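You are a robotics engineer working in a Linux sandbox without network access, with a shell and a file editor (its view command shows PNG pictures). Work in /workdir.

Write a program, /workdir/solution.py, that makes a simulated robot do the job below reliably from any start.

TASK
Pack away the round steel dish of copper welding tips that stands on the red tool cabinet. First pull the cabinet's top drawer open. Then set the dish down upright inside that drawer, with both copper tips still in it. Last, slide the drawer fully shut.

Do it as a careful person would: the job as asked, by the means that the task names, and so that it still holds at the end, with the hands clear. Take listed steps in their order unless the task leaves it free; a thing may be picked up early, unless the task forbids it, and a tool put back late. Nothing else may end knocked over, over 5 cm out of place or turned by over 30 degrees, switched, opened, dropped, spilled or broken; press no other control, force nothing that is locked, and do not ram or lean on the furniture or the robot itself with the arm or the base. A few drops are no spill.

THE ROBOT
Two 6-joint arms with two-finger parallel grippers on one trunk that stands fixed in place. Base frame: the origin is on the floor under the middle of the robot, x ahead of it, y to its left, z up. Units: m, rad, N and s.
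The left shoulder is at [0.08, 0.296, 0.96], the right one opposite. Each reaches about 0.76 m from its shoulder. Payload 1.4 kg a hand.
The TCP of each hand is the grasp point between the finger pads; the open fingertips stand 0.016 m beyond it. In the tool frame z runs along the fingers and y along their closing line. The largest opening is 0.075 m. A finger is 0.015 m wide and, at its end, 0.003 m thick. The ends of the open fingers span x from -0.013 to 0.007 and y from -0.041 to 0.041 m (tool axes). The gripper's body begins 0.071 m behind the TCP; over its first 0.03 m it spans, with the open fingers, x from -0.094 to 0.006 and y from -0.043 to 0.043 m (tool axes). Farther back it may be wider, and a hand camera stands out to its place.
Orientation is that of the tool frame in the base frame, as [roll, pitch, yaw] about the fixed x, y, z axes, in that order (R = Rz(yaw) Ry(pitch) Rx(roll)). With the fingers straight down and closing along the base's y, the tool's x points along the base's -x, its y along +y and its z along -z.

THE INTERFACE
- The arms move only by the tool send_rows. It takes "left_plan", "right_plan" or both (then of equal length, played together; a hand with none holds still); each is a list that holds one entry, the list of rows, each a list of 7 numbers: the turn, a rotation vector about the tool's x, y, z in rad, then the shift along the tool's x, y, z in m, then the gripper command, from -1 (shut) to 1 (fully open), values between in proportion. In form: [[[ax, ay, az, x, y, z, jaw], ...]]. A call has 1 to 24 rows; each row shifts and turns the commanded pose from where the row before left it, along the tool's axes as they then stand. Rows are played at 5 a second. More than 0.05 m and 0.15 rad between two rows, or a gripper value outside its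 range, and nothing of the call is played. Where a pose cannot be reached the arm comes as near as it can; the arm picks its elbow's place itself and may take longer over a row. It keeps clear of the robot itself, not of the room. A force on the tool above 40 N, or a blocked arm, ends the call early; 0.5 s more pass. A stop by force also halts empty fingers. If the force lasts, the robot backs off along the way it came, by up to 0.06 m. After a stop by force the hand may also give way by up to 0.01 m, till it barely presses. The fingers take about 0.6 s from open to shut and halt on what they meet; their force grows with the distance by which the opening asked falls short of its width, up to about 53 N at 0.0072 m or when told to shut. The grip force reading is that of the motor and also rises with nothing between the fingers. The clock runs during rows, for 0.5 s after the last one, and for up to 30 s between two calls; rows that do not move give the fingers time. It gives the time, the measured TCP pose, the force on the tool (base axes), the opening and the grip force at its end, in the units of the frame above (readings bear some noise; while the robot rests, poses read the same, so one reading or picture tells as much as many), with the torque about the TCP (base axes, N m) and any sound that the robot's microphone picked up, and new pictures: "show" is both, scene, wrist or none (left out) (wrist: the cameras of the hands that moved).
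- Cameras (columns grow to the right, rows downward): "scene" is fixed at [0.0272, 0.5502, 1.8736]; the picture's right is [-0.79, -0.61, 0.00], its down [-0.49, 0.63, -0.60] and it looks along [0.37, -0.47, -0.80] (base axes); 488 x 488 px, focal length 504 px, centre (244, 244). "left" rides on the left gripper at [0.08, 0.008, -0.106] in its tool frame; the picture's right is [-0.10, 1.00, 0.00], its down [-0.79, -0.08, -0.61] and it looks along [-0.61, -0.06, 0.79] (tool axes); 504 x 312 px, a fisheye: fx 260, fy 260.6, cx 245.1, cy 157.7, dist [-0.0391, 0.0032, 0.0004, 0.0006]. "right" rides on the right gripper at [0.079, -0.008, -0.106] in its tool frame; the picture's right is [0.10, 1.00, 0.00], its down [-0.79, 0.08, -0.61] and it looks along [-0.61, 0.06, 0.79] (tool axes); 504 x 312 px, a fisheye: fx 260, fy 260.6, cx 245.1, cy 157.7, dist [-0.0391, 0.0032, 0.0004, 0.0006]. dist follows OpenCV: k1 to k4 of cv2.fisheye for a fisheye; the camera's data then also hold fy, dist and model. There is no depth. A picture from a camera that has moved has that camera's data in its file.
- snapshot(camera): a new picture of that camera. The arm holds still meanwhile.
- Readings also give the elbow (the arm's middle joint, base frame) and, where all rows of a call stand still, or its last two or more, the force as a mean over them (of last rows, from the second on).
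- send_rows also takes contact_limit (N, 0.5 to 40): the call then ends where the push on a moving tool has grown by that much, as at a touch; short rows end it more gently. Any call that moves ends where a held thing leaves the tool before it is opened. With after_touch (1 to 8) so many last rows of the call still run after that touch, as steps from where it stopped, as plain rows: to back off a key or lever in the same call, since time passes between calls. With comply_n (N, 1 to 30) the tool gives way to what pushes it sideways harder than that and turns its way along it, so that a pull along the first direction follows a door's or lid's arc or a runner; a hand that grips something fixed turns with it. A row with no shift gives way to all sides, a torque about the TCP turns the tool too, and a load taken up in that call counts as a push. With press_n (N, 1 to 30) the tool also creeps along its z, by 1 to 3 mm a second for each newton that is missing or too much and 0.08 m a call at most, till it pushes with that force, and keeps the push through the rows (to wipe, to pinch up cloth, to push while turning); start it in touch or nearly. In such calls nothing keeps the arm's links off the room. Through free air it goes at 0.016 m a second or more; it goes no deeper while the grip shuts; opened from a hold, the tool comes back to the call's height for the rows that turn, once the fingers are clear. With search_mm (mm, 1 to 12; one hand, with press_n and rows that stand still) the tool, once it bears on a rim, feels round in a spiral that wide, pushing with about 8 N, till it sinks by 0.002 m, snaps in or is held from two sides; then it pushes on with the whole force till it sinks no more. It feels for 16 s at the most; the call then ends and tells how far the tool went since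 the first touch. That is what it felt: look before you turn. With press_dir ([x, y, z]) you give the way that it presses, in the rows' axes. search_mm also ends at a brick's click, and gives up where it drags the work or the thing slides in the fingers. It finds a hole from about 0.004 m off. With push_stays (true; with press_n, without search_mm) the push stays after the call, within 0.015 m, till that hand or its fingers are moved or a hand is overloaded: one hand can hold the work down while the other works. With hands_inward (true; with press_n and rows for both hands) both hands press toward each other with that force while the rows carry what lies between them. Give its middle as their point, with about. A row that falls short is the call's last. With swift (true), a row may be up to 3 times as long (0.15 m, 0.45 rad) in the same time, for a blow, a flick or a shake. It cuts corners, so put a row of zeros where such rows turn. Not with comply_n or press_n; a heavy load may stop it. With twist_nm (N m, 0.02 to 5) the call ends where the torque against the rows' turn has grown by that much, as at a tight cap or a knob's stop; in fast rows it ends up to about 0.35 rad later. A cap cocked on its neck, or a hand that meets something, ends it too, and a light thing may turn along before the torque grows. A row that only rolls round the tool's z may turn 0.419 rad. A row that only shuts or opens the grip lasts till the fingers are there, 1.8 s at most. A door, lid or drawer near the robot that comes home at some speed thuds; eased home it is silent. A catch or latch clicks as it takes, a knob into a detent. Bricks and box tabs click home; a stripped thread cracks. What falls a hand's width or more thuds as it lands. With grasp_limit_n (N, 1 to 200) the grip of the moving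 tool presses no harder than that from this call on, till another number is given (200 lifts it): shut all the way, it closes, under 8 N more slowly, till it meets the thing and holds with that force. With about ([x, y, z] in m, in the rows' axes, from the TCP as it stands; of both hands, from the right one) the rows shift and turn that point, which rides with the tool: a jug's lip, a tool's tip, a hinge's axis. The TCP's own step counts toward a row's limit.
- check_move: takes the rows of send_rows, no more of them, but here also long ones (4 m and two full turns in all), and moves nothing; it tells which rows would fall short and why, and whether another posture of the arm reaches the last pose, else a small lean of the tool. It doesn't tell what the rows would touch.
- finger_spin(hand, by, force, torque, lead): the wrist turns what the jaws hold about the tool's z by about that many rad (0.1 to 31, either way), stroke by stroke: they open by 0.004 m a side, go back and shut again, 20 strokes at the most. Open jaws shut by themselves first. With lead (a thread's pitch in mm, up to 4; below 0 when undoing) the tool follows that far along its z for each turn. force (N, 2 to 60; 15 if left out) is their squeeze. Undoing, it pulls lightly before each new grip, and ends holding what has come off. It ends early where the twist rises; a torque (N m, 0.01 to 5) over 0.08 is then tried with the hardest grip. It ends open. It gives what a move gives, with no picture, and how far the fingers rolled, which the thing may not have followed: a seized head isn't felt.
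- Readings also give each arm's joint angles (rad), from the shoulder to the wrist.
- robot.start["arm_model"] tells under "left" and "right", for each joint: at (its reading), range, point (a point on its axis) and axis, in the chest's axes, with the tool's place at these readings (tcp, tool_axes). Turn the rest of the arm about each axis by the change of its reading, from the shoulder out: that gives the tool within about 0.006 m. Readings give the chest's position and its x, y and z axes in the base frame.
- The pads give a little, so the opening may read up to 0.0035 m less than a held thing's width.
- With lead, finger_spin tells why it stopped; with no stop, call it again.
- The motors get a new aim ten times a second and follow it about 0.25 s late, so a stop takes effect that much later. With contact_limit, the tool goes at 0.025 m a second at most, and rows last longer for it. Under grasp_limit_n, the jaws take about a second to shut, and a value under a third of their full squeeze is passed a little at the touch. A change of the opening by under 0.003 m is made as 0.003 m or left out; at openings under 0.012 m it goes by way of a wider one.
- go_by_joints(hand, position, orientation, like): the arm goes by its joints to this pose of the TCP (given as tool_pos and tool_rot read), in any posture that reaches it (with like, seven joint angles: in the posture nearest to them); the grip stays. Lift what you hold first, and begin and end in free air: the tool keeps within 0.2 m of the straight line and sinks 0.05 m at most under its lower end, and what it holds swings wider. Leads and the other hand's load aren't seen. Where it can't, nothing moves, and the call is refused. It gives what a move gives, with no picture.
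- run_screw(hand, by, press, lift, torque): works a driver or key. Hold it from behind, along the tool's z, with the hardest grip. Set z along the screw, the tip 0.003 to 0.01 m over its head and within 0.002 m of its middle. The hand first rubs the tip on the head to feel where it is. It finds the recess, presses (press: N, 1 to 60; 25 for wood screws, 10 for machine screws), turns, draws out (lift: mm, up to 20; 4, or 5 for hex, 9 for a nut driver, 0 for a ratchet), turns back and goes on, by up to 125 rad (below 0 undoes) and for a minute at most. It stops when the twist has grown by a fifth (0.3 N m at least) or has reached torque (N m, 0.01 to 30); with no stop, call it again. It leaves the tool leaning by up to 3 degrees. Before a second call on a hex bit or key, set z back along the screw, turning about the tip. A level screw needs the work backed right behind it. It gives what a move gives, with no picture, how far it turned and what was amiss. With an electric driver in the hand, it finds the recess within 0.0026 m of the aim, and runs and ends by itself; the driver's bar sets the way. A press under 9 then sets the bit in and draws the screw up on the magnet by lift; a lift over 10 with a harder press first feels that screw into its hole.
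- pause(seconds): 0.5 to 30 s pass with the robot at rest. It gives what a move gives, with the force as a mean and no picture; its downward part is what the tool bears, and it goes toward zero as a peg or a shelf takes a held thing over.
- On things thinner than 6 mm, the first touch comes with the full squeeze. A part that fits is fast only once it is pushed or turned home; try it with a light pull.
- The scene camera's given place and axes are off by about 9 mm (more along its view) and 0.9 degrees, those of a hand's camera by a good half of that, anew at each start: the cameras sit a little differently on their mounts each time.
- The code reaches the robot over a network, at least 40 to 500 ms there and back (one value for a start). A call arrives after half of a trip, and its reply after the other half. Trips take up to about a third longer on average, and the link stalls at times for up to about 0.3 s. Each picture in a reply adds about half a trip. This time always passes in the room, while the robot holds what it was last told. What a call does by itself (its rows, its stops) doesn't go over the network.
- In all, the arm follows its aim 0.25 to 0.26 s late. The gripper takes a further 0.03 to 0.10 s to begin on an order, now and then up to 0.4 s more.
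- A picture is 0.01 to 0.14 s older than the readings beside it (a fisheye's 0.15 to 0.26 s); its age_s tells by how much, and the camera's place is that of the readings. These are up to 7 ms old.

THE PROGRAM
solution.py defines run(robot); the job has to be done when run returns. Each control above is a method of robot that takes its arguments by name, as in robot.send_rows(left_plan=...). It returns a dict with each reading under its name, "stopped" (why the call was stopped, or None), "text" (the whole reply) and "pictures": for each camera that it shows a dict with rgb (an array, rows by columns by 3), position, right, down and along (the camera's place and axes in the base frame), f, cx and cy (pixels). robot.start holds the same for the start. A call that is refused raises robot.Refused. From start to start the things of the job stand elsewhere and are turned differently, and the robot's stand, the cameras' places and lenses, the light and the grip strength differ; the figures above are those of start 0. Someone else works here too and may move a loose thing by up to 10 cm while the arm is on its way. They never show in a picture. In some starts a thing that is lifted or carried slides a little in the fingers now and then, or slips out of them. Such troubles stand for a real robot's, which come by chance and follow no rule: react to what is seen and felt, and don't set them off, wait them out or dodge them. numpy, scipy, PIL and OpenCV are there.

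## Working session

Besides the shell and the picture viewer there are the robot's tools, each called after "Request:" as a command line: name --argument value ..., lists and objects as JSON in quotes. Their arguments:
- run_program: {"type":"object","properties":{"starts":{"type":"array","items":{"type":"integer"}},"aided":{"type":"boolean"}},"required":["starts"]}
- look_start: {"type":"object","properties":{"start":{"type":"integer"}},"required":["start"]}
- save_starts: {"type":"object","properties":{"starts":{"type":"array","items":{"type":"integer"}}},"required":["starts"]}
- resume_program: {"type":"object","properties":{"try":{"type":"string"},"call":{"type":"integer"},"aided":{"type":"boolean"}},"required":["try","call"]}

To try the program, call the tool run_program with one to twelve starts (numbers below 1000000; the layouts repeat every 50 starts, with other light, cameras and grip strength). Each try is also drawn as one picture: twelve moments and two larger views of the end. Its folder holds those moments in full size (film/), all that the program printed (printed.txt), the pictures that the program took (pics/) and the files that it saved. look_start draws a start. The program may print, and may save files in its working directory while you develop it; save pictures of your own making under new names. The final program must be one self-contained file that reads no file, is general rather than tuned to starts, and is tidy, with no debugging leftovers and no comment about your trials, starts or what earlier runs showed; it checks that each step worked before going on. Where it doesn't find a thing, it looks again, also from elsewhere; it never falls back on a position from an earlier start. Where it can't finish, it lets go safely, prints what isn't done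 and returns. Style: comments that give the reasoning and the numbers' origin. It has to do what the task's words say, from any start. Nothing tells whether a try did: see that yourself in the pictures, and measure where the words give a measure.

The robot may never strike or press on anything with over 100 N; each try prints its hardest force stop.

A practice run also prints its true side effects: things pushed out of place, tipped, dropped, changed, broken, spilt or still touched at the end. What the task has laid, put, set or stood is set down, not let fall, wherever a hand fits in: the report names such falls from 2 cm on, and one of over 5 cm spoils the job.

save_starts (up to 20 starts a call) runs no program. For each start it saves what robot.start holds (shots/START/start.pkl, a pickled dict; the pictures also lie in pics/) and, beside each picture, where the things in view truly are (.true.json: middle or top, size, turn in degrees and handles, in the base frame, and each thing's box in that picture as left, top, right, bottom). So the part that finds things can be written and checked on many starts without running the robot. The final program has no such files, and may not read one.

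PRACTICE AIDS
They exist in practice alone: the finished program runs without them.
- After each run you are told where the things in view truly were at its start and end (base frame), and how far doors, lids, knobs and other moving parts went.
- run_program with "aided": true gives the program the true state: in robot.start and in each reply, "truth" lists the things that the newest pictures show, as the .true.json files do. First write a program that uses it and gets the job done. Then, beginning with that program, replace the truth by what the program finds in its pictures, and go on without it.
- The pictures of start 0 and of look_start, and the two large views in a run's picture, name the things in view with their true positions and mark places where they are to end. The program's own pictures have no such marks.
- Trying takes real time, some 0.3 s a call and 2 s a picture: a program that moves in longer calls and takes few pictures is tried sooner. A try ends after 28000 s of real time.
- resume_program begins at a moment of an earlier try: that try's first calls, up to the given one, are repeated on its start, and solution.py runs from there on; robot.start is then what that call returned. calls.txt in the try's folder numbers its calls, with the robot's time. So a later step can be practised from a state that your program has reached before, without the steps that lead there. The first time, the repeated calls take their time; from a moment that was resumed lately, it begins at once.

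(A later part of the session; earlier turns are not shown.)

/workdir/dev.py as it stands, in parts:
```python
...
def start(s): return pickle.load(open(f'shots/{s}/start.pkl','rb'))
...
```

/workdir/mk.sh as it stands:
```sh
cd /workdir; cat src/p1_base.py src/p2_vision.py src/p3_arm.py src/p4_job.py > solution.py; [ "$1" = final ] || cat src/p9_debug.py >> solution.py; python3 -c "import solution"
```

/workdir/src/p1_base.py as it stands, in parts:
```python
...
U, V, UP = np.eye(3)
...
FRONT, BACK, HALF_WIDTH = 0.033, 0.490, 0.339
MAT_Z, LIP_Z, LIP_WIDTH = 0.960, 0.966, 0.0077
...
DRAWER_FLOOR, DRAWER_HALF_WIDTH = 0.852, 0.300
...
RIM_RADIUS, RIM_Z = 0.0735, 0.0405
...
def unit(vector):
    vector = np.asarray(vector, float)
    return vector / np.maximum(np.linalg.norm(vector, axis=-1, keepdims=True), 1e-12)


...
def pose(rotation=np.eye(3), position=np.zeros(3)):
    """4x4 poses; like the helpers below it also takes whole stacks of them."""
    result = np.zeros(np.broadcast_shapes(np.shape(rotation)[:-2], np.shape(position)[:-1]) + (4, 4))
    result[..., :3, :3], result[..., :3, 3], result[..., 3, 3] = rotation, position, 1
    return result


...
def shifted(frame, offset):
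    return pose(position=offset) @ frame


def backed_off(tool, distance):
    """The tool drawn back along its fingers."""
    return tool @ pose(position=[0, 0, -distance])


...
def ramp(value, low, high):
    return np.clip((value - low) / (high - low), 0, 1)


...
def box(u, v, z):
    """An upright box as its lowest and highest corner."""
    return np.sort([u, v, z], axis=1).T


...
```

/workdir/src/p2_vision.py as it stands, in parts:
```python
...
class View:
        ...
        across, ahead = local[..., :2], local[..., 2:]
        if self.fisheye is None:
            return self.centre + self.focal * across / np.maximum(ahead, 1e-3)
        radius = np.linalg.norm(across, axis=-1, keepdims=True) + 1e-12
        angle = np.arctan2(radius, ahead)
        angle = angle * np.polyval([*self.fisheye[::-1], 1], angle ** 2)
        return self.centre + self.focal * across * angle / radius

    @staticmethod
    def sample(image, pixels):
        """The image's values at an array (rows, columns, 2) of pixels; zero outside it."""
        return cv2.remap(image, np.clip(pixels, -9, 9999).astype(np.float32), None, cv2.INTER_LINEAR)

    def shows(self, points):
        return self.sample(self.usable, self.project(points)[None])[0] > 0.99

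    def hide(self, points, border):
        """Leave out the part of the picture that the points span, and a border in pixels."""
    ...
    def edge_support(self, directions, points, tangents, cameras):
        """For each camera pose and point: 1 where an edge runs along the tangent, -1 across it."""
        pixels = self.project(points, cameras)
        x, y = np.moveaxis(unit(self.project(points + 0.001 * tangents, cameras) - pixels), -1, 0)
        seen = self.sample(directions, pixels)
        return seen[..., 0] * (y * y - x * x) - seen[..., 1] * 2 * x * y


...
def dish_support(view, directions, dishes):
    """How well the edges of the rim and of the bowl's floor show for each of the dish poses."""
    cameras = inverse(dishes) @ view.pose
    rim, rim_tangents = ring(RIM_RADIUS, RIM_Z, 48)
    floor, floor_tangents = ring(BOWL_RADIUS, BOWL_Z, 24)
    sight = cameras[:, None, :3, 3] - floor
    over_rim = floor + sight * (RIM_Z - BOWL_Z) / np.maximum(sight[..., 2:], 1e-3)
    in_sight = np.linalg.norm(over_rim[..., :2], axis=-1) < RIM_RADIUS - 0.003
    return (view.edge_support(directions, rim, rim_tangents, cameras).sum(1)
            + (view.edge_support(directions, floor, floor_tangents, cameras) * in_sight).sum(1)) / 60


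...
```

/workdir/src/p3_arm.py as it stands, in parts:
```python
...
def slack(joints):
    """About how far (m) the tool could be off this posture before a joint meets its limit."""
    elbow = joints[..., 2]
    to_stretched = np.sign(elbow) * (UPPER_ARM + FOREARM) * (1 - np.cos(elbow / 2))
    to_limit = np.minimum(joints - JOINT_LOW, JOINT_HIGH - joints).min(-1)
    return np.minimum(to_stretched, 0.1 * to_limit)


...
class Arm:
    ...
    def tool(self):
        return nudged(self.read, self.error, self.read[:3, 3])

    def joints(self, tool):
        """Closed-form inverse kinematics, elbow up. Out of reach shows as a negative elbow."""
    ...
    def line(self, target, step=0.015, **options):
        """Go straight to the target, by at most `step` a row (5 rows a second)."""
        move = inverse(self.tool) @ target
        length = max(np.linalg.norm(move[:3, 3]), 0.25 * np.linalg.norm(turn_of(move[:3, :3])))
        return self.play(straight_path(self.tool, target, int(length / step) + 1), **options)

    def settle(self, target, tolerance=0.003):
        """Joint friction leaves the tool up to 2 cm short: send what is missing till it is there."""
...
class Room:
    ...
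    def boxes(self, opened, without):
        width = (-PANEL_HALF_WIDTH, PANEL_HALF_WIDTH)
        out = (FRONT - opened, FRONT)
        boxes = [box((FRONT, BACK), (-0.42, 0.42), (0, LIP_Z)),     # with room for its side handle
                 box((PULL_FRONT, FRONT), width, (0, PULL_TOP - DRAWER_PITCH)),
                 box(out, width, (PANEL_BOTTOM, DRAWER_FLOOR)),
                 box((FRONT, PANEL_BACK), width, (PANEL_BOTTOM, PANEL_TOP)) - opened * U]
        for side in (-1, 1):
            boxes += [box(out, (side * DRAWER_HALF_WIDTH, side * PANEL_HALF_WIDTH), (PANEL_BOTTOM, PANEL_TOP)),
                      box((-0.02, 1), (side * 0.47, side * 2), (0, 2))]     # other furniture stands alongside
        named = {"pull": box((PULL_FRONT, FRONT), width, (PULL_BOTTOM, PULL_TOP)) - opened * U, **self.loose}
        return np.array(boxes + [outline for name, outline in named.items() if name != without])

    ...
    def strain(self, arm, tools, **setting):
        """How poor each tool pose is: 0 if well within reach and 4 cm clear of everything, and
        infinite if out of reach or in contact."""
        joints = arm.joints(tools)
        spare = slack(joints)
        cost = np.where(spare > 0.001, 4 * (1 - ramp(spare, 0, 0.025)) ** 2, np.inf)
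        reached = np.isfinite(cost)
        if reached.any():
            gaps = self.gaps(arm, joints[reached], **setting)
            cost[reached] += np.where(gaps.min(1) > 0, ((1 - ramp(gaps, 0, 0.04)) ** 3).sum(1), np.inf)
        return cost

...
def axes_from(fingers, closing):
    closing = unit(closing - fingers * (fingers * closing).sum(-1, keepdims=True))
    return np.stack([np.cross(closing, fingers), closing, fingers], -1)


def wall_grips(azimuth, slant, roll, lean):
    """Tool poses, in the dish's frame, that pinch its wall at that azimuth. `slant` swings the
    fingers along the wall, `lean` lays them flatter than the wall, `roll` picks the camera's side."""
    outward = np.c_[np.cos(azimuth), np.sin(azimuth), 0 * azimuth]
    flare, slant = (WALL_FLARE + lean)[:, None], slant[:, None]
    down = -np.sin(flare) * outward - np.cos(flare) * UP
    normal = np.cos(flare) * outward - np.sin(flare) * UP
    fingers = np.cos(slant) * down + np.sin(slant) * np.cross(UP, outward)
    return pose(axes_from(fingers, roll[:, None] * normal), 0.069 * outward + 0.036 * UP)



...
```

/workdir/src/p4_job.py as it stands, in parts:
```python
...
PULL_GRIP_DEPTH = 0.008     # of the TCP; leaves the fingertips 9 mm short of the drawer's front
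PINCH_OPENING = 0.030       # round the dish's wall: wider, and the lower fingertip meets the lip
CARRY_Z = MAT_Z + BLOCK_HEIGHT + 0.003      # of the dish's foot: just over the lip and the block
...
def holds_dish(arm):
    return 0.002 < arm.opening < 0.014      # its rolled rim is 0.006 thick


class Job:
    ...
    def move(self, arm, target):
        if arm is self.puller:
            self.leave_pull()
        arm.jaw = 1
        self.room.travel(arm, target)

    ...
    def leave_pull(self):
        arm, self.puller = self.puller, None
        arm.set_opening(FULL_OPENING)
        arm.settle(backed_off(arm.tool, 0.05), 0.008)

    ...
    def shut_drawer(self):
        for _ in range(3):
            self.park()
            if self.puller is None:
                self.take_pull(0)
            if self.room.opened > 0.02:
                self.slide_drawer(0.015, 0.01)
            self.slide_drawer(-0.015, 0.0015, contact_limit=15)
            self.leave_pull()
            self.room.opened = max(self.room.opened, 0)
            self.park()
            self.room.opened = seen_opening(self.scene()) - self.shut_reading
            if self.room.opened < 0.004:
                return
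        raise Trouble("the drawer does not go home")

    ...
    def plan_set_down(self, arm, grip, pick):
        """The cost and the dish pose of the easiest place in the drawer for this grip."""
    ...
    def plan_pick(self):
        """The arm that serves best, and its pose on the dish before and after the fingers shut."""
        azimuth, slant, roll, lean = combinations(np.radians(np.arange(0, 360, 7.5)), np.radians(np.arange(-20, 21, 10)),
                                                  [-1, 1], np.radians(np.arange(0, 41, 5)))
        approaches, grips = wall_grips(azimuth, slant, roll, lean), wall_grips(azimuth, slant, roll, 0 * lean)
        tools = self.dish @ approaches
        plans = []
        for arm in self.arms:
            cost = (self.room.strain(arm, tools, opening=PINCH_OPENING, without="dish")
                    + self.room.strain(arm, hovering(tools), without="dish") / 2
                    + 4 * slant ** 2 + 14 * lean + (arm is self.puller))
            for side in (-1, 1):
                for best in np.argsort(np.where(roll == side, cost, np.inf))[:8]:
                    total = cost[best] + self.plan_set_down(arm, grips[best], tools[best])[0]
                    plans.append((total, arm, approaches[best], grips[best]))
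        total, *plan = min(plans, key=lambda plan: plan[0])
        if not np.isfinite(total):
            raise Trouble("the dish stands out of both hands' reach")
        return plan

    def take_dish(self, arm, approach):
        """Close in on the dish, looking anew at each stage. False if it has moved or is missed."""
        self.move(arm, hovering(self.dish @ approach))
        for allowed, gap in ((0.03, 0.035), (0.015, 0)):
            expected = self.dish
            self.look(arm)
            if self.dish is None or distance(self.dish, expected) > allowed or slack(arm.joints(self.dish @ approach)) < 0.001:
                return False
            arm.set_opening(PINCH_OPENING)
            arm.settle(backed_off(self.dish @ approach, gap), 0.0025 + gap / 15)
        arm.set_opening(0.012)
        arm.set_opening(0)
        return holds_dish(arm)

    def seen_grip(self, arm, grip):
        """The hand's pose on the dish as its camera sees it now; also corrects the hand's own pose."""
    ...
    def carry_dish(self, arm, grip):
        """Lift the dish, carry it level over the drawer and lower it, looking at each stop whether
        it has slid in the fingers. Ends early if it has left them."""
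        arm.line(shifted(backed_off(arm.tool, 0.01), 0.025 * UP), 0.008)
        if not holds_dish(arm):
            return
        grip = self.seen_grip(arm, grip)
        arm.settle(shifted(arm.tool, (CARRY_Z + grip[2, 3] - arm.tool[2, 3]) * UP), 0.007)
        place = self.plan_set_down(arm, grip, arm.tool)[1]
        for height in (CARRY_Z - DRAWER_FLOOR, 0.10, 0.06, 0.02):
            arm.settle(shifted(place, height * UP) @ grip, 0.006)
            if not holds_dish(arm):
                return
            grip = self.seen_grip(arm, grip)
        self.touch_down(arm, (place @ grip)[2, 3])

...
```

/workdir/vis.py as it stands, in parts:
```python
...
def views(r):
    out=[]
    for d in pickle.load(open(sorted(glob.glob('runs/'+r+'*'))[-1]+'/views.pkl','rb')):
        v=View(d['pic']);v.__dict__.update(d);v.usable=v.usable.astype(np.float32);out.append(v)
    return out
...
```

```bash
cd /workdir && sed -n '/plan_pick/,$p' runs/010*/log.txt | grep -v 'support 0.[012]' | sed 's/mount.*//; s/  */ /g' | awk '!(/d \[0 0 0\]/ && p==$NF) {print} {p=$NF}' | cut -c1-150; python3 vis.py 010 4 0.75 6 7 8 9 12 13 14 15
```

```text
plan_pick ('left', 'r69.0 z36.0 az142 flare53.0 twist0.0 slant10.0 roll1')
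 . l t29 d [ 143 -291 18] at [ 103 31 1092] F [-7 13 -5] w75.1 g0 sl 24 
TRUTH open 0.2677 dish [187 -50 981] 0 tip [188 -30 977] tip [187 -70 977] 
locate #7 left True 113 rot [ 4.1 2.5 -0.5] pos [ 10 6 -15] 
fit_dish #7 [193 -51 960] tilt [-1. 0.2] support 0.55
 . l t32 d [0 0 0] at [ 113 37 1079] F [-3 5 -2] w30.3 g0 sl 23 
 . l t34 d [ 7 -24 -62] at [ 121 14 1020] F [-4 6 -1] w30.3 g0 sl 25 
TRUTH open 0.2679 dish [187 -50 981] 0 tip [188 -30 977] tip [187 -70 977] 
locate #8 left True 62 rot [ 4.2 1.4 -0.3] pos [ 12 6 -20] 
fit_dish #8 [189 -52 959] tilt [-0.6 0.4] support 0.52
 . l t36 d [0 0 0] at [ 122 14 1015] F [-1 3 1] w30.3 g0 sl 25 
 . l t37 d [ 12 -24 -19] at [134 -9 994] F [-8 13 -3] w30.3 g0 sl 24 
 . l t42 d [-5 6 31] at [126 0 984] F [ 1 0 -5] w3.7 g57 sl 23 
TRUTH open 0.2683 dish [190 -34 998] 27 tip [140 -24 969] tip [157 3 969] 
fit_dish #9 [196 -43 981] tilt [-22.3 13.9] support 0.53
locate #9 left True 37 rot [ 4.3 1.7 -0.4] pos [ 11 5 -23] 
held r71.9 z40.2 az143 flare21.3 twist-5.6 slant13.6 roll1
 . l t45 d [ 0 0 53] at [ 122 7 1036] F [-6 11 -8] w3.7 g57 sl 3 
 . l t46 d [ 4 -8 -3] at [ 125 1 1005] F [ 1 -1 0] w3.7 g57 sl 1 ['stopped in row 1 (left hand): the arm was blocked; the commanded pose is now the me
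 . l t50 d [-258 99 29] at [-131 107 1007] F [-1 3 -6] w3.7 g57 sl 28 
 . l t52 d [-2 -7 27] at [-134 105 1027] F [ 1 -3 -3] w3.7 g57 sl 28 
 . l t52 d [ 1 -5 7] at [-133 102 1033] F [-1 2 -6] w3.7 g57 sl 27 
TRUTH open 0.2684 dish [ -92 48 1024] 2 tip [-136 86 1019] tip [-109 103 1020] 
fit_dish #10 [-93 41 994] tilt [-1.5 0.6] support 0.55
locate #10 left True 139 rot [ 4.7 0.1 -0.1] pos [ 10 9 -15] 
held r72.4 z41.5 az143 flare20.2 twist-5.4 slant14.6 roll1
 . l t55 d [ 2 -5 -48] at [-135 96 1012] F [-2 2 -1] w3.7 g57 sl 28 
 . l t56 d [ 1 5 -18] at [-134 99 994] F [ 1 -4 1] w3.7 g57 sl 28 
TRUTH open 0.2684 dish [-94 42 976] 1 tip [-139 79 973] tip [-111 95 972] 
fit_dish #11 [-94 38 952] tilt [-0.3 0.5] support 0.52
locate #11 left True 124 rot [ 4.3 0.2 -0.2] pos [ 8 9 -14] 
held r72.6 z42.5 az143 flare20.0 twist-5.7 slant14.7 roll1
 . l t58 d [ 3 3 -40] at [-132 100 956] F [ 1 -3 -1] w3.7 g57 sl 29 
TRUTH open 0.2684 dish [-91 44 937] 1 tip [-134 81 934] tip [-107 98 934] 
fit_dish #12 [-92 39 913] tilt [-0.1 -0. ] support 0.50
locate #12 left True 105 rot [ 4.3 0.8 -0.5] pos [ 9 9 -12] 
held r72.8 z42.6 az144 flare20.1 twist-5.6 slant14.9 roll1
 . l t61 d [ -4 -1 -43] at [-133 98 913] F [ 0 -1 0] w3.7 g57 sl 26 
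TRUTH open 0.2685 dish [-88 42 892] 1 tip [-133 79 890] tip [-106 96 890] 
fit_dish #13 [-93 37 870] tilt [0.7 0.5] support 0.47
locate #13 left True 50 rot [ 4.4 -0. -0.2] pos [ 17 8 -16] 
held r72.7 z43.0 az144 flare19.9 twist-5.9 slant14.5 roll1
 . l t63 d [ 0 0 -3] at [-126 96 908] F [ 0 0 -1] w3.7 g57 sl 26 
 . l t64 d [ 0 0 -3] at [-125 96 905] F [ 0 1 -1] w3.7 g57 sl 26 
 . l t65 d [ 0 0 -3] at [-125 95 904] F [ 1 -2 0] w3.7 g57 sl 26 
 . l t66 d [ 0 0 -3] at [-126 94 901] F [ 1 0 -2] w3.7 g57 sl 26 
 . l t66 d [ 0 0 -3] at [-126 94 898] F [ 1 -2 -1] w3.7 g57 sl 26 
 . l t67 d [ 0 0 -3] at [-126 95 896] F [ 1 0 -1] w3.7 g57 sl 26 
 . l t68 d [ 0 0 -3] at [-126 95 892] F [ 1 -2 -1] w3.7 g58 sl 26 
 . l t69 d [ 0 0 -3] at [-126 93 890] F [-1 3 -1] w3.7 g57 sl 26 
 . l t72 d [ 1 27 73] at [-122 108 966] F [ 0 -3 -1] w29.6 g0 sl 27 
 . l t73 d [0 0 0] at [-123 108 967] F [ 1 -2 -1] w75.1 g0 sl 28 
TRUTH open 0.2685 dish [-89 40 873] 0 tip [-106 93 869] tip [-132 76 870] 
locate #14 left True 130 rot [ 4.2 0.3 -0.2] pos [ 10 5 -14] 
fit_dish #14 [ 230 -286 960] tilt [0.5 1. ] support 0.36
fit_dish #14 [-91 35 854] tilt [-0.6 0. ] support 0.63
 . l t82 d [ 12 -23 35] at [-117 85 1017] F [-1 10 -4] w75.1 g0 sl 24 
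TRUTH open 0.2686 dish [-89 40 873] 0 tip [-106 93 869] tip [-133 76 870] 
locate #15 left True 35 rot [ 3.9 -0.2 -0.4] pos [ 14 5 -17] 
fit_dish #15 [-93 36 853] tilt [ 0.1 -0.5] support 0.77
 . l t86 d [-44 159 62] at [-157 243 1072] F [ 1 -3 4] w75.1 g0 sl 45 
 . r t93 d [255 0 0] at [-11 -63 913] F [-8 4 0] w25.8 g57 sl 50 
slid (0.015, 0.01) None 0.0192
 . r t97 d [34 0 0] at [ 7 -63 913] F [ 0 -1 0] w25.5 g57 sl 49 ['heard: click', 'stopped in row 16 (right hand): the force on the tool changed by as 
slid (-0.015, 0.0015) None 0.0006
 . r t98 d [0 0 0] at [ 7 -64 912] F [-1 1 0] w75.1 g0 sl 50 
 . r t99 d [-49 9 5] at [-39 -54 910] F [ 7 -5 -4] w75.1 g0 sl 50 
 . r t100 d [-3 -1 8] at [-42 -54 916] F [ 5 -3 -3] w75.1 g0 sl 50 
 . l t101 d [-2 1 4] at [-157 244 1074] F [ 0 -2 3] w75.1 g0 sl 45 
 . r t107 d [-229 187 161] at [-276 133 1082] F [ 0 1 -2] w75.1 g0 sl 50 
TRUTH open 0.0000 dish [180 40 873] 0 tip [136 76 870] tip [163 93 869] 
seen_opening #16 -0.005
Done: the dish stands in the shut top drawer with both tips in it.
```

View /workdir/pics/z.png

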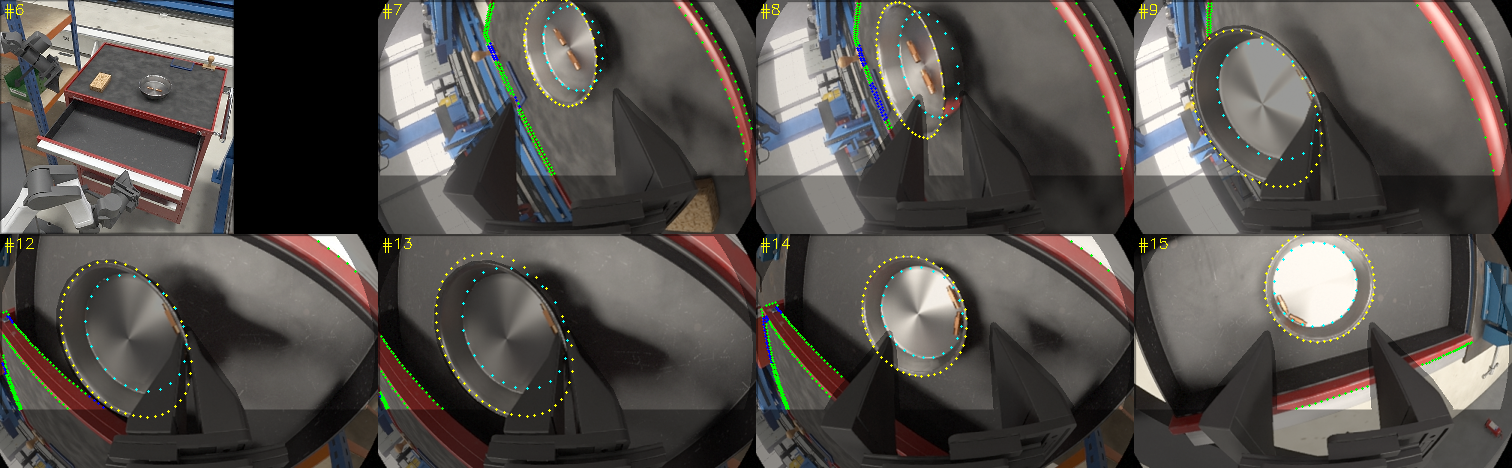

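```bash
cd /workdir && grep -E '\. l t(3[6-9]|4[0-9])' runs/010*/log.txt | cut -c1-200; sed -n '16,28p' runs/010*/calls.txt | cut -c1-220; python3 - <<'E'
from vis import *
exec(open('src/p3_arm.py').read())
for v in views('010')[7:11]: print(v.n,np.degrees(np.arccos(-v.read[2,2])).round(1),v.read[:3,3]*1e3)
E
```

```text
   . l t36 d [0 0 0] at [ 122   14 1015] F [-1  3  1] w30.3 g0 sl 25 
   . l t37 d [ 12 -24 -19] at [134  -9 994] F [-8 13 -3] w30.3 g0 sl 24 
   . l t38 d [0 0 0] at [131  -9 991] F [ 2 -2  1] w10.2 g5 sl 24 
   . l t40 d [0 0 0] at [130  -6 980] F [-2  2  1] w3.7 g57 sl 24 
   . l t42 d [-5  6 31] at [126   0 984] F [ 1  0 -5] w3.7 g57 sl 23 
   . l t43 d [0 0 0] at [126   0 983] F [-1  1 -4] w3.7 g57 sl 23 
   . l t45 d [ 0  0 53] at [ 122    7 1036] F [-6 11 -8] w3.7 g57 sl 3 
   . l t46 d [ 4 -8 -3] at [ 125    1 1005] F [ 1 -1  0] w3.7 g57 sl 1 ['stopped in row 1 (left hand): the arm was blocked; the commanded pose is now the measured one']
16 29.9 s send_rows
17 30.0 s snapshot
18 32.0 s send_rows
19 33.8 s send_rows
20 34.5 s send_rows
21 34.6 s snapshot
22 36.2 s send_rows
23 37.4 s send_rows
24 38.4 s send_rows
25 40.2 s send_rows
26 41.8 s send_rows
27 42.6 s send_rows
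28 42.8 s snapshot
7 55.6 [ 102.8   30.4 1093.8]
8 58.3 [ 110.6    7.5 1034.5]
9 53.1 [ 114.    -6.3 1003. ]
10 28.4 [-144.9   96.5 1056.1]
```

```bash
cd /workdir && awk '{printf "%s:%s ",$1,$2}' runs/008*/calls.txt; printf 'def run(robot):\n    robot.pause(seconds=0.5)\n' > solution.py
```

```text
1:3.7 2:6.2 3:11.2 4:12.0 5:12.1 6:13.7 7:14.5 8:14.6 9:16.3 10:17.6 11:23.0 12:24.5 13:25.3 14:29.8 15:30.6 16:30.8 17:33.2 18:34.4 19:35.3 20:36.1 21:36.2 22:38.3 23:39.1 24:39.9 25:40.8 26:41.6 27:42.5 28:43.3 29:43.5 30:45.3 31:46.4 32:47.2 33:47.4 34:48.6 35:49.6 36:50.5 37:51.3 38:52.2 39:52.3 40:52.6 41:56.1 42:57.0 43:57.8 44:58.0 45:60.5 46:61.4 47:62.2 48:63.1 49:63.2 50:64.5 51:64.7 52:65.7 53:66.5 54:67.4 55:68.2 56:69.1 57:69.9 58:70.8 59:71.6 60:71.8 61:72.9 62:74.3 63:75.2 64:75.3 65:78.5 66:83.9 67:85.0 68:86.0 69:87.5 70:88.9 71:90.1 72:91.6 73:92.4 
```

Request:
resume_program --try "008_start5" --call 53 --aided true

```text
start 5: the program ran to its end; ended at 68 s after 1 calls; force stops 0; side effects: tip was pushed out of place; tip dish is still touched; cabinet drawer6 is still touched; picture: runs/011_start5/film.png
truly, at the start (base frame, m): top tool cabinet drawer middle [0.673, 0.277, 0.872], slid to 0.0 (shut 0.0, open 0.375); steel parts dish middle [0.636, 0.241, 0.981], turned -45.0 degrees; sanding block middle [0.516, 0.403, 0.975], turned 45.0 degrees; new contact tip middle [0.622, 0.255, 0.977], turned -45.0 degrees; new contact tip middle [0.65, 0.227, 0.977], turned -45.0 degrees; vice handle middle [0.698, -0.532, 0.928], turned to 0.0 degrees (shut 0.0, open 8640.0); second tool cabinet drawer middle [0.673, 0.277, 0.779], slid to 0.0 (shut 0.0, open 0.375); third tool cabinet drawer middle [0.673, 0.277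, 0.685], slid to 0.0 (shut 0.0, open 0.375); vice jaw middle [0.821, -0.409, 0.912], slid to 0.0 (shut 0.0, open 0.096)
truly, at the end (base frame, m): top tool cabinet drawer middle [0.476, 0.08, 0.872], slid to 0.2776 (shut 0.0, open 0.375); steel parts dish middle [0.487, 0.093, 0.887], turned -65.0 degrees; top tool cabinet drawer inside top [0.54, 0.144, 0.852], turned -45.0 degrees; new contact tip middle [0.478, 0.112, 0.884], turned -65.0 degrees; new contact tip middle [0.502, 0.084, 0.884], turned -64.0 degrees; sanding block middle [0.516, 0.403, 0.975], turned 45.0 degrees; second tool cabinet drawer middle [0.673, 0.277, 0.779], slid to 0.0 (shut 0.0, open 0.375); third tool cabinet drawer middle [0.673, 0.277, 0.685], slid to 0.0 (shut 0.0, open 0.375); vice jaw middle [0.821, -0.409, 0.912], slid to 0.0 (shut 0.0, open 0.096); vice handle middle [0.698, -0.532, 0.928], turned to 0.0 degrees (shut 0.0, open 8640.0); fourth tool cabinet drawer middle [0.673, 0.277, 0.592], slid to 0.0 (shut 0.0, open 0.375)
truly, parts that move: top tool cabinet drawer slides from 0 (shut) to 375 (open) mm: 0 at the start, 0 to 277.6 on the way, 277.6 at the end; vice handle turns from 0 (shut) to 8640 (open) degrees: 0 at the start, 0 to 0 on the way, 0 at the end; second tool cabinet drawer slides from 0 (shut) to 375 (open) mm: 0 at the start, 0 to 0 on the way, 0 at the end; third tool cabinet drawer slides from 0 (shut) to 375 (open) mm: 0 at the start, 0 to 0 on the way, 0 at the end; vice jaw slides from 0 (shut) to 96 (open) mm: 0 at the start, 0 to 0 on the way, 0 at the end; fourth tool cabinet drawer slides from 0 (shut) to 375 (open) mm: 0 at the start, 0 to 0 on the way, 0 at the end
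```

```bash
cd /workdir && cat > solution.py <<'E'
import numpy as np
from scipy.spatial.transform import Rotation
def run(robot):
    R=Rotation.from_euler('xyz',robot.start['right_tool_rot']).as_matrix()
    d=R.T@np.array([.7071,.7071,0])*.21/20
    robot.send_rows(right_plan=[[[0,0,0,*d.tolist(),-1]]*20])
E
```

```text
(no output)
```

Request:
resume_program --try "008_start5" --call 65

```text
start 5: the program ran to its end; ended at 83 s after 1 calls; force stops 0; side effects: tip was pushed out of place; cabinet drawer6 is still touched; picture: runs/012_start5/film.png
truly, at the start (base frame, m): top tool cabinet drawer middle [0.673, 0.277, 0.872], slid to 0.0 (shut 0.0, open 0.375); steel parts dish middle [0.636, 0.241, 0.981], turned -45.0 degrees; sanding block middle [0.516, 0.403, 0.975], turned 45.0 degrees; new contact tip middle [0.622, 0.255, 0.977], turned -45.0 degrees; new contact tip middle [0.65, 0.227, 0.977], turned -45.0 degrees; vice handle middle [0.698, -0.532, 0.928], turned to 0.0 degrees (shut 0.0, open 8640.0); second tool cabinet drawer middle [0.673, 0.277, 0.779], slid to 0.0 (shut 0.0, open 0.375); third tool cabinet drawer middle [0.673, 0.277, 0.685], slid to 0.0 (shut 0.0, open 0.375); vice jaw middle [0.821, -0.409, 0.912], slid to 0.0 (shut 0.0, open 0.096)
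truly, at the end (base frame, m): top tool cabinet drawer middle [0.62, 0.224, 0.872], slid to 0.075 (shut 0.0, open 0.375); steel parts dish middle [0.634, 0.236, 0.873], turned -66.0 degrees; top tool cabinet drawer inside top [0.683, 0.287, 0.852], turned -45.0 degrees; new contact tip middle [0.649, 0.227, 0.87], turned -65.0 degrees; new contact tip middle [0.626, 0.256, 0.87], turned -66.0 degrees; sanding block middle [0.516, 0.403, 0.975], turned 45.0 degrees; second tool cabinet drawer middle [0.673, 0.277, 0.779], slid to 0.0 (shut 0.0, open 0.375); third tool cabinet drawer middle [0.673, 0.277, 0.685], slid to 0.0 (shut 0.0, open 0.375); fourth tool cabinet drawer middle [0.673, 0.277, 0.592], slid to 0.0 (shut 0.0, open 0.375)
truly, parts that move: top tool cabinet drawer slides from 0 (shut) to 375 (open) mm: 0 at the start, 0 to 277.6 on the way, 75 at the end; vice handle turns from 0 (shut) to 8640 (open) degrees: 0 at the start, 0 to 0 on the way, 0 at the end; second tool cabinet drawer slides from 0 (shut) to 375 (open) mm: 0 at the start, 0 to 0 on the way, 0 at the end; third tool cabinet drawer slides from 0 (shut) to 375 (open) mm: 0 at the start, 0 to 0 on the way, 0 at the end; vice jaw slides from 0 (shut) to 96 (open) mm: 0 at the start, 0 to 0 on the way, 0 at the end; fourth tool cabinet drawer slides from 0 (shut) to 375 (open) mm: 0 at the start, 0 to 0 on the way, 0 at the end
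```

```bash
cd /workdir && printf 'def run(robot):\n    robot.pause(seconds=0.5)\n' > solution.py
```

```text
(no output)
```

Request:
resume_program --try "008_start5" --call 38

```text
start 5: the program ran to its end; ended at 53 s after 1 calls; force stops 0; side effects: tip was pushed out of place; tip dish is still touched; cabinet drawer6 is still touched; picture: runs/013_start5/film.png
truly, at the start (base frame, m): top tool cabinet drawer middle [0.673, 0.277, 0.872], slid to 0.0 (shut 0.0, open 0.375); steel parts dish middle [0.636, 0.241, 0.981], turned -45.0 degrees; sanding block middle [0.516, 0.403, 0.975], turned 45.0 degrees; new contact tip middle [0.622, 0.255, 0.977], turned -45.0 degrees; new contact tip middle [0.65, 0.227, 0.977], turned -45.0 degrees; vice handle middle [0.698, -0.532, 0.928], turned to 0.0 degrees (shut 0.0, open 8640.0); second tool cabinet drawer middle [0.673, 0.277, 0.779], slid to 0.0 (shut 0.0, open 0.375); third tool cabinet drawer middle [0.673, 0.277, 0.685], slid to 0.0 (shut 0.0, open 0.375); vice jaw middle [0.821, -0.409, 0.912], slid to 0.0 (shut 0.0, open 0.096)
truly, at the end (base frame, m): top tool cabinet drawer middle [0.476, 0.08, 0.872], slid to 0.2776 (shut 0.0, open 0.375); steel parts dish middle [0.636, 0.248, 1.001], turned -38.0 degrees; top tool cabinet drawer inside top [0.54, 0.144, 0.852], turned -45.0 degrees; new contact tip middle [0.619, 0.26, 0.997], turned -38.0 degrees; new contact tip middle [0.654, 0.246, 0.997], turned -37.0 degrees; sanding block middle [0.516, 0.403, 0.975], turned 45.0 degrees; second tool cabinet drawer middle [0.673, 0.277, 0.779], slid to 0.0 (shut 0.0, open 0.375); ink pad middle [0.869, 0.375, 0.966], turned -45.0 degrees; third tool cabinet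 drawer middle [0.673, 0.277, 0.685], slid to 0.0 (shut 0.0, open 0.375); rubber stamp middle [0.975, 0.298, 0.999], turned -45.0 degrees; vice jaw middle [0.821, -0.409, 0.912], slid to 0.0 (shut 0.0, open 0.096); vice handle middle [0.698, -0.532, 0.928], turned to 0.0 degrees (shut 0.0, open 8640.0); fourth tool cabinet drawer middle [0.673, 0.277, 0.592], slid to 0.0 (shut 0.0, open 0.375)
truly, parts that move: top tool cabinet drawer slides from 0 (shut) to 375 (open) mm: 0 at the start, 0 to 277.6 on the way, 277.6 at the end; vice handle turns from 0 (shut) to 8640 (open) degrees: 0 at the start, 0 to 0 on the way, 0 at the end; second tool cabinet drawer slides from 0 (shut) to 375 (open) mm: 0 at the start, 0 to 0 on the way, 0 at the end; third tool cabinet drawer slides from 0 (shut) to 375 (open) mm: 0 at the start, 0 to 0 on the way, 0 at the end; vice jaw slides from 0 (shut) to 96 (open) mm: 0 at the start, 0 to 0 on the way, 0 at the end; fourth tool cabinet drawer slides from 0 (shut) to 375 (open) mm: 0 at the start, 0 to 0 on the way, 0 at the end
```

Request:
resume_program --try "008_start5" --call 21

```text
start 5: the program ran to its end; ended at 37 s after 1 calls; force stops 0; side effects: cabinet drawer6 is still touched; picture: runs/014_start5/film.png
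truly, at the start (base frame, m): top tool cabinet drawer middle [0.673, 0.277, 0.872], slid to 0.0 (shut 0.0, open 0.375); steel parts dish middle [0.636, 0.241, 0.981], turned -45.0 degrees; sanding block middle [0.516, 0.403, 0.975], turned 45.0 degrees; new contact tip middle [0.622, 0.255, 0.977], turned -45.0 degrees; new contact tip middle [0.65, 0.227, 0.977], turned -45.0 degrees; vice handle middle [0.698, -0.532, 0.928], turned to 0.0 degrees (shut 0.0, open 8640.0); second tool cabinet drawer middle [0.673, 0.277, 0.779], slid to 0.0 (shut 0.0, open 0.375); third tool cabinet drawer middle [0.673, 0.277, 0.685], slid to 0.0 (shut 0.0, open 0.375); vice jaw middle [0.821, -0.409, 0.912], slid to 0.0 (shut 0.0, open 0.096)
truly, at the end (base frame, m): top tool cabinet drawer middle [0.476, 0.08, 0.872], slid to 0.2774 (shut 0.0, open 0.375); steel parts dish middle [0.636, 0.241, 0.981], turned -45.0 degrees; top tool cabinet drawer inside top [0.54, 0.144, 0.852], turned -45.0 degrees; new contact tip middle [0.622, 0.255, 0.977], turned -45.0 degrees; new contact tip middle [0.65, 0.227, 0.977], turned -45.0 degrees; sanding block middle [0.516, 0.403, 0.975], turned 45.0 degrees; second tool cabinet drawer middle [0.673, 0.277, 0.779], slid to 0.0 (shut 0.0, open 0.375); ink pad middle [0.869, 0.375, 0.966], turned -45.0 degrees; third tool cabinet drawer middle [0.673, 0.277, 0.685], slid to 0.0 (shut 0.0, open 0.375); rubber stamp middle [0.975, 0.298, 0.999], turned -45.0 degrees
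truly, parts that move: top tool cabinet drawer slides from 0 (shut) to 375 (open) mm: 0 at the start, 0 to 277.4 on the way, 277.4 at the end; vice handle turns from 0 (shut) to 8640 (open) degrees: 0 at the start, 0 to 0 on the way, 0 at the end; second tool cabinet drawer slides from 0 (shut) to 375 (open) mm: 0 at the start, 0 to 0 on the way, 0 at the end; third tool cabinet drawer slides from 0 (shut) to 375 (open) mm: 0 at the start, 0 to 0 on the way, 0 at the end; vice jaw slides from 0 (shut) to 96 (open) mm: 0 at the start, 0 to 0 on the way, 0 at the end; fourth tool cabinet drawer slides from 0 (shut) to 375 (open) mm: 0 at the start, 0 to 0 on the way, 0 at the end
```

```bash
cd /workdir && cat > ed.py <<'E'
def sub(f,a,b):
    f={1:'src/p1_base.py',2:'src/p2_vision.py',3:'src/p3_arm.py',4:'src/p4_job.py',9:'src/p9_debug.py'}[f]
    s=open(f).read();assert s.count(a)==1,(f,a,s.count(a));open(f,'w').write(s.replace(a,b))
def between(f,a,b,new):
    "replace from the start of a up to (not including) b"
    f={1:'src/p1_base.py',2:'src/p2_vision.py',3:'src/p3_arm.py',4:'src/p4_job.py',9:'src/p9_debug.py'}[f]
    s=open(f).read();assert s.count(a)==1,(f,a,s.count(a));i=s.index(a);j=s.index(b,i+1) if b else len(s);open(f,'w').write(s[:i]+new+s[j:])
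E
python3 - <<'E'
from ed import *
sub(2,'''    return (view.edge_support(directions, rim, rim_tangents, cameras).sum(1)
            + (view.edge_support(directions, floor, floor_tangents, cameras) * in_sight).sum(1)) / 60
''','''    support = (view.edge_support(directions, rim, rim_tangents, cameras).sum(1)
               + (view.edge_support(directions, floor, floor_tangents, cameras) * in_sight).sum(1)) / 60
    # Seen edge-on, the rim would fit any straight line.
    return support * ramp(unit(cameras[:, :3, 3] - RIM_Z * UP)[:, 2], 0.1, 0.28)
''')
sub(3,'''    return pose(axes_from(fingers, roll[:, None] * normal), 0.069 * outward + 0.036 * UP)''',
'''    # The fingertips end just over the copper tips' height; a leaning pinch rides up as it shuts.
    return pose(axes_from(fingers, roll[:, None] * normal), 0.0685 * outward + (0.035 - 0.005 * lean[:, None]) * UP)''')
sub(3,'''        boxes = [box((FRONT, BACK), (-0.42, 0.42), (0, LIP_Z)),     # with room for its side handle
''','''        boxes = [box((FRONT, BACK), (-0.42, 0.42), (0, MAT_Z)),     # with room for its side handle
                 box((FRONT, FRONT + LIP_WIDTH), (-HALF_WIDTH, HALF_WIDTH), (0, LIP_Z)),
''')
sub(4,'PINCH_OPENING = 0.030','PINCH_OPENING = 0.028')
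sub(4,'14 * lean','22 * lean')
sub(4,'np.arange(0, 41, 5)','np.arange(0, 46, 5)')
sub(4,'self.dish @ approach)) < 0.001','self.dish @ approach)) < 0.002')
sub(3,'spare > 0.001','spare > 0.004')
between(4,'        arm.line(shifted(backed_off(arm.tool, 0.01), 0.025 * UP), 0.008)','    @staticmethod\n    def leave_dish','''        # The stretched arm sags by up to 5 cm under the load, so its aim has to reach that much higher.
        inward = unit((arm.shoulder - arm.tool[:3, 3]) * [1, 1, 0]) * np.arange(0, 0.08, 0.005)[:, None]
        lifted = shifted(arm.tool, (CARRY_Z + grip[2, 3] - arm.tool[2, 3]) * UP + inward)
        arm.settle(lifted[np.argmax(slack(arm.joints(shifted(lifted, 0.05 * UP))) > 0.003)], 0.008)
        if not holds_dish(arm):
            return
        grip = self.seen_grip(arm, grip)
        place = self.plan_set_down(arm, grip, arm.tool)[1]
        for height in (CARRY_Z - DRAWER_FLOOR, 0.08, 0.02):
            arm.settle(shifted(place, height * UP) @ grip, 0.008)
            if not holds_dish(arm):
                return
            grip = self.seen_grip(arm, grip)
        self.touch_down(arm, (place @ grip)[2, 3])

    @staticmethod
    def touch_down(arm, height):
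        """Sink in small steps till the hand is just under that height or the floor holds it up."""
        aim = arm.tool[2, 3]
        while arm.tool[2, 3] > height - 0.003 and arm.tool[2, 3] - aim < 0.025 and arm.force[2] < 10 and holds_dish(arm):
            step = max((arm.tool[2, 3] - height) / 2, 0.004)
            arm.line(shifted(arm.tool, -step * UP), 0.005)
            aim -= step

''')
sub(4,'''            self.leave_pull()
            self.room.opened = max(self.room.opened, 0)
''','''            clicked = "click" in self.puller.reply["text"]
            self.leave_pull()
''')
sub(4,'if self.room.opened < 0.004:','if self.room.opened < (0.008 if clicked else 0.003):')
E
sh mk.sh
cat > sm.py <<'E'
# short summary of runs: python3 sm.py first last
import sys,glob,re
for r in range(int(sys.argv[1]),int(sys.argv[-1])+1):
    for d in glob.glob('runs/%03d_*'%r):
        L=open(d+'/log.txt').read().split('\n');print('==',d[5:],len(open(d+'/calls.txt').readlines()),'calls')
        o=[]
        for l in L:
            if l.startswith('plan_pick'): o.append('\n PICK '+re.sub(r"r\d+\.\d z\S+ |twist\S+ |[(',)]|\.0",'',l[10:]))
            elif l.startswith('held'): o.append('held('+' '.join(x for x in l.split() if x[0] in 'zfs' ).replace('lare','').replace('lant','')+')')
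            elif l.startswith('seen_op'): o.append('so'+l.split()[-1])
            elif l.startswith('slid'): o.append('sl'+l.split()[-1][:-1])
            elif l.startswith('locate') and 'False' in l: o.append('LOCFAIL'+l.split()[1])
            elif l.startswith('fit_dish') and .25<float(l.split()[-1])<.42: o.append('sup'+l.split()[1]+':'+l.split()[-1])
            elif l.startswith(('Done','Not','Could','tips')): o.append(l[:4] if l[0]=='D' else l)
            elif "['" in l: o.append(re.sub(r"stopped in row \d+ \(\w+ hand\): (the )?|heard: |'",'',' '.join(l.split()[1:3])+l[l.index("['"):]).replace('force on the tool','F')[:48])
        print('',*o)
E
```

```text
(no output)
```

Request:
run_program --starts '[3,1,47,9]' --aided true

```text
start 3: the program ran to its end; ended at 102 s after 65 calls; force stops 0; side effects: none; picture: runs/015_start3/film.png
truly, at the start (base frame, m): top tool cabinet drawer middle [0.637, 0.241, 0.872], slid to 0.0 (shut 0.0, open 0.375); steel parts dish middle [0.549, 0.257, 0.981], turned -45.0 degrees; new contact tip middle [0.535, 0.272, 0.977], turned -45.0 degrees; sanding block middle [0.481, 0.368, 0.975], turned 45.0 degrees; new contact tip middle [0.563, 0.243, 0.977], turned -45.0 degrees; second tool cabinet drawer middle [0.637, 0.241, 0.779], slid to 0.0 (shut 0.0, open 0.375); ink pad middle [0.782, 0.392, 0.966], turned -45.0 degrees; vice handle middle [0.663, -0.568, 0.928], turned to 0.0 degrees (shut 0.0, open 8640.0); third tool cabinet drawer middle [0.637, 0.241, 0.685], slid to 0.0 (shut 0.0, open 0.375); rubber stamp middle [0.888, 0.314, 0.999], turned -45.0 degrees; vice jaw middle [0.786, -0.444, 0.912], slid to 0.0 (shut 0.0, open 0.096)
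truly, at the end (base frame, m): top tool cabinet drawer middle [0.637, 0.241, 0.872], slid to 0.0 (shut 0.0, open 0.375); steel parts dish middle [0.636, 0.233, 0.873], turned -68.0 degrees; sanding block middle [0.481, 0.368, 0.975], turned 45.0 degrees; new contact tip middle [0.645, 0.216, 0.87], turned -62.0 degrees; new contact tip middle [0.628, 0.252, 0.87], turned -67.0 degrees
truly, parts that move: top tool cabinet drawer slides from 0 (shut) to 375 (open) mm: 0 at the start, 0 to 220 on the way, 0 at the end; second tool cabinet drawer slides from 0 (shut) to 375 (open) mm: 0 at the start, 0 to 0 on the way, 0 at the end; vice handle turns from 0 (shut) to 8640 (open) degrees: 0 at the start, 0 to 0 on the way, 0 at the end; third tool cabinet drawer slides from 0 (shut) to 375 (open) mm: 0 at the start, 0 to 0 on the way, 0 at the end; vice jaw slides from 0 (shut) to 96 (open) mm: 0 at the start, 0 to 0 on the way, 0 at the end; fourth tool cabinet drawer slides from 0 (shut) to 375 (open) mm: 0 at the start, 0 to 0 on the way, 0 at the end
Done: the dish stands in the shut top drawer with both tips in it.

start 1: the program ran to its end; ended at 123 s after 71 calls; force stops 0; side effects: none; picture: runs/015_start1/film.png
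truly, at the start (base frame, m): top tool cabinet drawer middle [0.821, -0.13, 0.872], slid to 0.0 (shut 0.0, open 0.375); steel parts dish middle [0.814, -0.18, 0.981], turned -90.0 degrees; vice jaw middle [0.441, -0.72, 0.912], slid to 0.0 (shut 0.0, open 0.096); new contact tip middle [0.814, -0.2, 0.977], turned -90.0 degrees; vice handle middle [0.267, -0.72, 0.928], turned to 0.0 degrees (shut 0.0, open 8640.0); new contact tip middle [0.814, -0.16, 0.977], turned -90.0 degrees
truly, at the end (base frame, m): top tool cabinet drawer middle [0.821, -0.13, 0.872], slid to -0.0 (shut 0.0, open 0.375); steel parts dish middle [0.837, -0.161, 0.873], turned -46.0 degrees
truly, parts that move: top tool cabinet drawer slides from 0 (shut) to 375 (open) mm: 0 at the start, 0 to 269.5 on the way, -0 at the end; vice jaw slides from 0 (shut) to 96 (open) mm: 0 at the start, 0 to 0 on the way, 0 at the end; vice handle turns from 0 (shut) to 8640 (open) degrees: 0 at the start, 0 to 0 on the way, 0 at the end; second tool cabinet drawer slides from 0 (shut) to 375 (open) mm: 0 at the start, 0 to 0 on the way, 0 at the end; third tool cabinet drawer slides from 0 (shut) to 375 (open) mm: 0 at the start, 0 to 0 on the way, 0 at the end; fourth tool cabinet drawer slides from 0 (shut) to 375 (open) mm: 0 at the start, 0 to 0 on the way, 0 at the end
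Done: the dish stands in the shut top drawer with both tips in it.

start 47: the program ran to its end; ended at 113 s after 73 calls; force stops 1, the hardest at 40 N; side effects: tip was pushed out of place; picture: runs/015_start47/film.png
truly, at the start (base frame, m): top tool cabinet drawer middle [0.814, 0.206, 0.872], slid to 0.0 (shut 0.0, open 0.375); steel parts dish middle [0.783, 0.165, 0.981], turned -45.0 degrees; parts bin middle [0.368, 0.65, 0.86], turned -49.0 degrees; sanding block middle [0.658, 0.332, 0.975], turned 45.0 degrees
truly, at the end (base frame, m): top tool cabinet drawer middle [0.814, 0.206, 0.872], slid to 0.0 (shut 0.0, open 0.375); steel parts dish middle [0.772, 0.27, 0.873], turned -64.0 degrees; sanding block middle [0.658, 0.332, 0.975], turned 45.0 degrees; new contact tip middle [0.714, 0.271, 0.87], turned -92.0 degrees
truly, parts that move: top tool cabinet drawer slides from 0 (shut) to 375 (open) mm: 0 at the start, 0 to 268.6 on the way, 0 at the end; second tool cabinet drawer slides from 0 (shut) to 375 (open) mm: 0 at the start, 0 to 0 on the way, 0 at the end; third tool cabinet drawer slides from 0 (shut) to 375 (open) mm: 0 at the start, 0 to 0 on the way, 0 at the end; fourth tool cabinet drawer slides from 0 (shut) to 375 (open) mm: 0 at the start, 0 to 0 on the way, 0 at the end
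Done: the dish stands in the shut top drawer with both tips in it.

start 9: the program ran to its end; ended at 106 s after 67 calls; force stops 0; side effects: none; picture: runs/015_start9/film.png
truly, at the start (base frame, m): top tool cabinet drawer middle [0.814, 0.206, 0.872], slid to 0.0 (shut 0.0, open 0.375); steel parts dish middle [0.787, 0.161, 0.981], turned -45.0 degrees; sanding block middle [0.658, 0.332, 0.975], turned 45.0 degrees; parts bin middle [0.368, 0.65, 0.86], turned -49.0 degrees
truly, at the end (base frame, m): top tool cabinet drawer middle [0.814, 0.206, 0.872], slid to 0.0 (shut 0.0, open 0.375); steel parts dish middle [0.768, 0.273, 0.873], turned -54.0 degrees; sanding block middle [0.658, 0.332, 0.975], turned 45.0 degrees; new contact tip middle [0.715, 0.264, 0.869], turned -73.0 degrees; new contact tip middle [0.72, 0.291, 0.869], turned -82.0 degrees
truly, parts that move: top tool cabinet drawer slides from 0 (shut) to 375 (open) mm: 0 at the start, 0 to 270.4 on the way, 0 at the end; second tool cabinet drawer slides from 0 (shut) to 375 (open) mm: 0 at the start, 0 to 0 on the way, 0 at the end; third tool cabinet drawer slides from 0 (shut) to 375 (open) mm: 0 at the start, 0 to 0 on the way, 0 at the end; fourth tool cabinet drawer slides from 0 (shut) to 375 (open) mm: 0 at the start, 0 to 0 on the way, 0 at the end
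Done: the dish stands in the shut top drawer with both tips in it.
```

```bash
cd /workdir && python3 sm.py 15 18
```

```text
== 015_start47 73 calls
 so-0.005 sup#3:0.27 r t18[F passed its limit at 40 N (the readings a sl0.247 sl0.269 so0.267 sup#7:0.27 
 PICK left az150 flare48 slant20 roll1 l t51[held thing left the tool; the commanded po held(z39.2 f20.5 s21.8) held(z40.9 f19.9 s22.3) held(z41.7 f19.8 s22.5) held(z42.4 f19.5 s22.1) sl0.01 r t103[click, F changed by as much as was asked; sl-0.000 so-0.005 Done
== 015_start9 67 calls
 so-0.003 sl0.244 sl0.269 so0.267 
 PICK left az150 flare48 slant20 roll1 held(z37.3 f23.1 s21.4) held(z38.1 f22.6 s21.3) held(z39.1 f22.1 s21.2) held(z39.8 f22.0 s21.5) sup#13:0.26 sl0.020 r t97[click, F changed by as much as was asked;  sl0.001 so-0.003 Done
== 015_start1 71 calls
 so-0.003 sl0.242 sl0.267 so0.263 
 PICK right az-173 flare53 slant10 roll-1 held(z37.7 f18.3 s12.6) held(z36.7 f17.9 s10.6) held(z36.0 f17.5 s11.3) held(z35.6 f17.7 s11.0) sl0.028 l t113[click, F changed by as much as was asked; sl0.000 so-0.003 Done
== 015_start3 65 calls
 so-0.000 sup#3:0.40 sl0.195 sl0.219 so0.219 
 PICK left az142 flare18 slant-0 roll1 held(z37.4 f18.6 s0.9) held(z38.9 f17.9 s0.5) held(z38.9 f17.8 s0.6) held(z37.8 f18.3 s0.7) sl0.023 r t94[click, F changed by as much as was asked;  sl0.001 so-0.000 Done
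```

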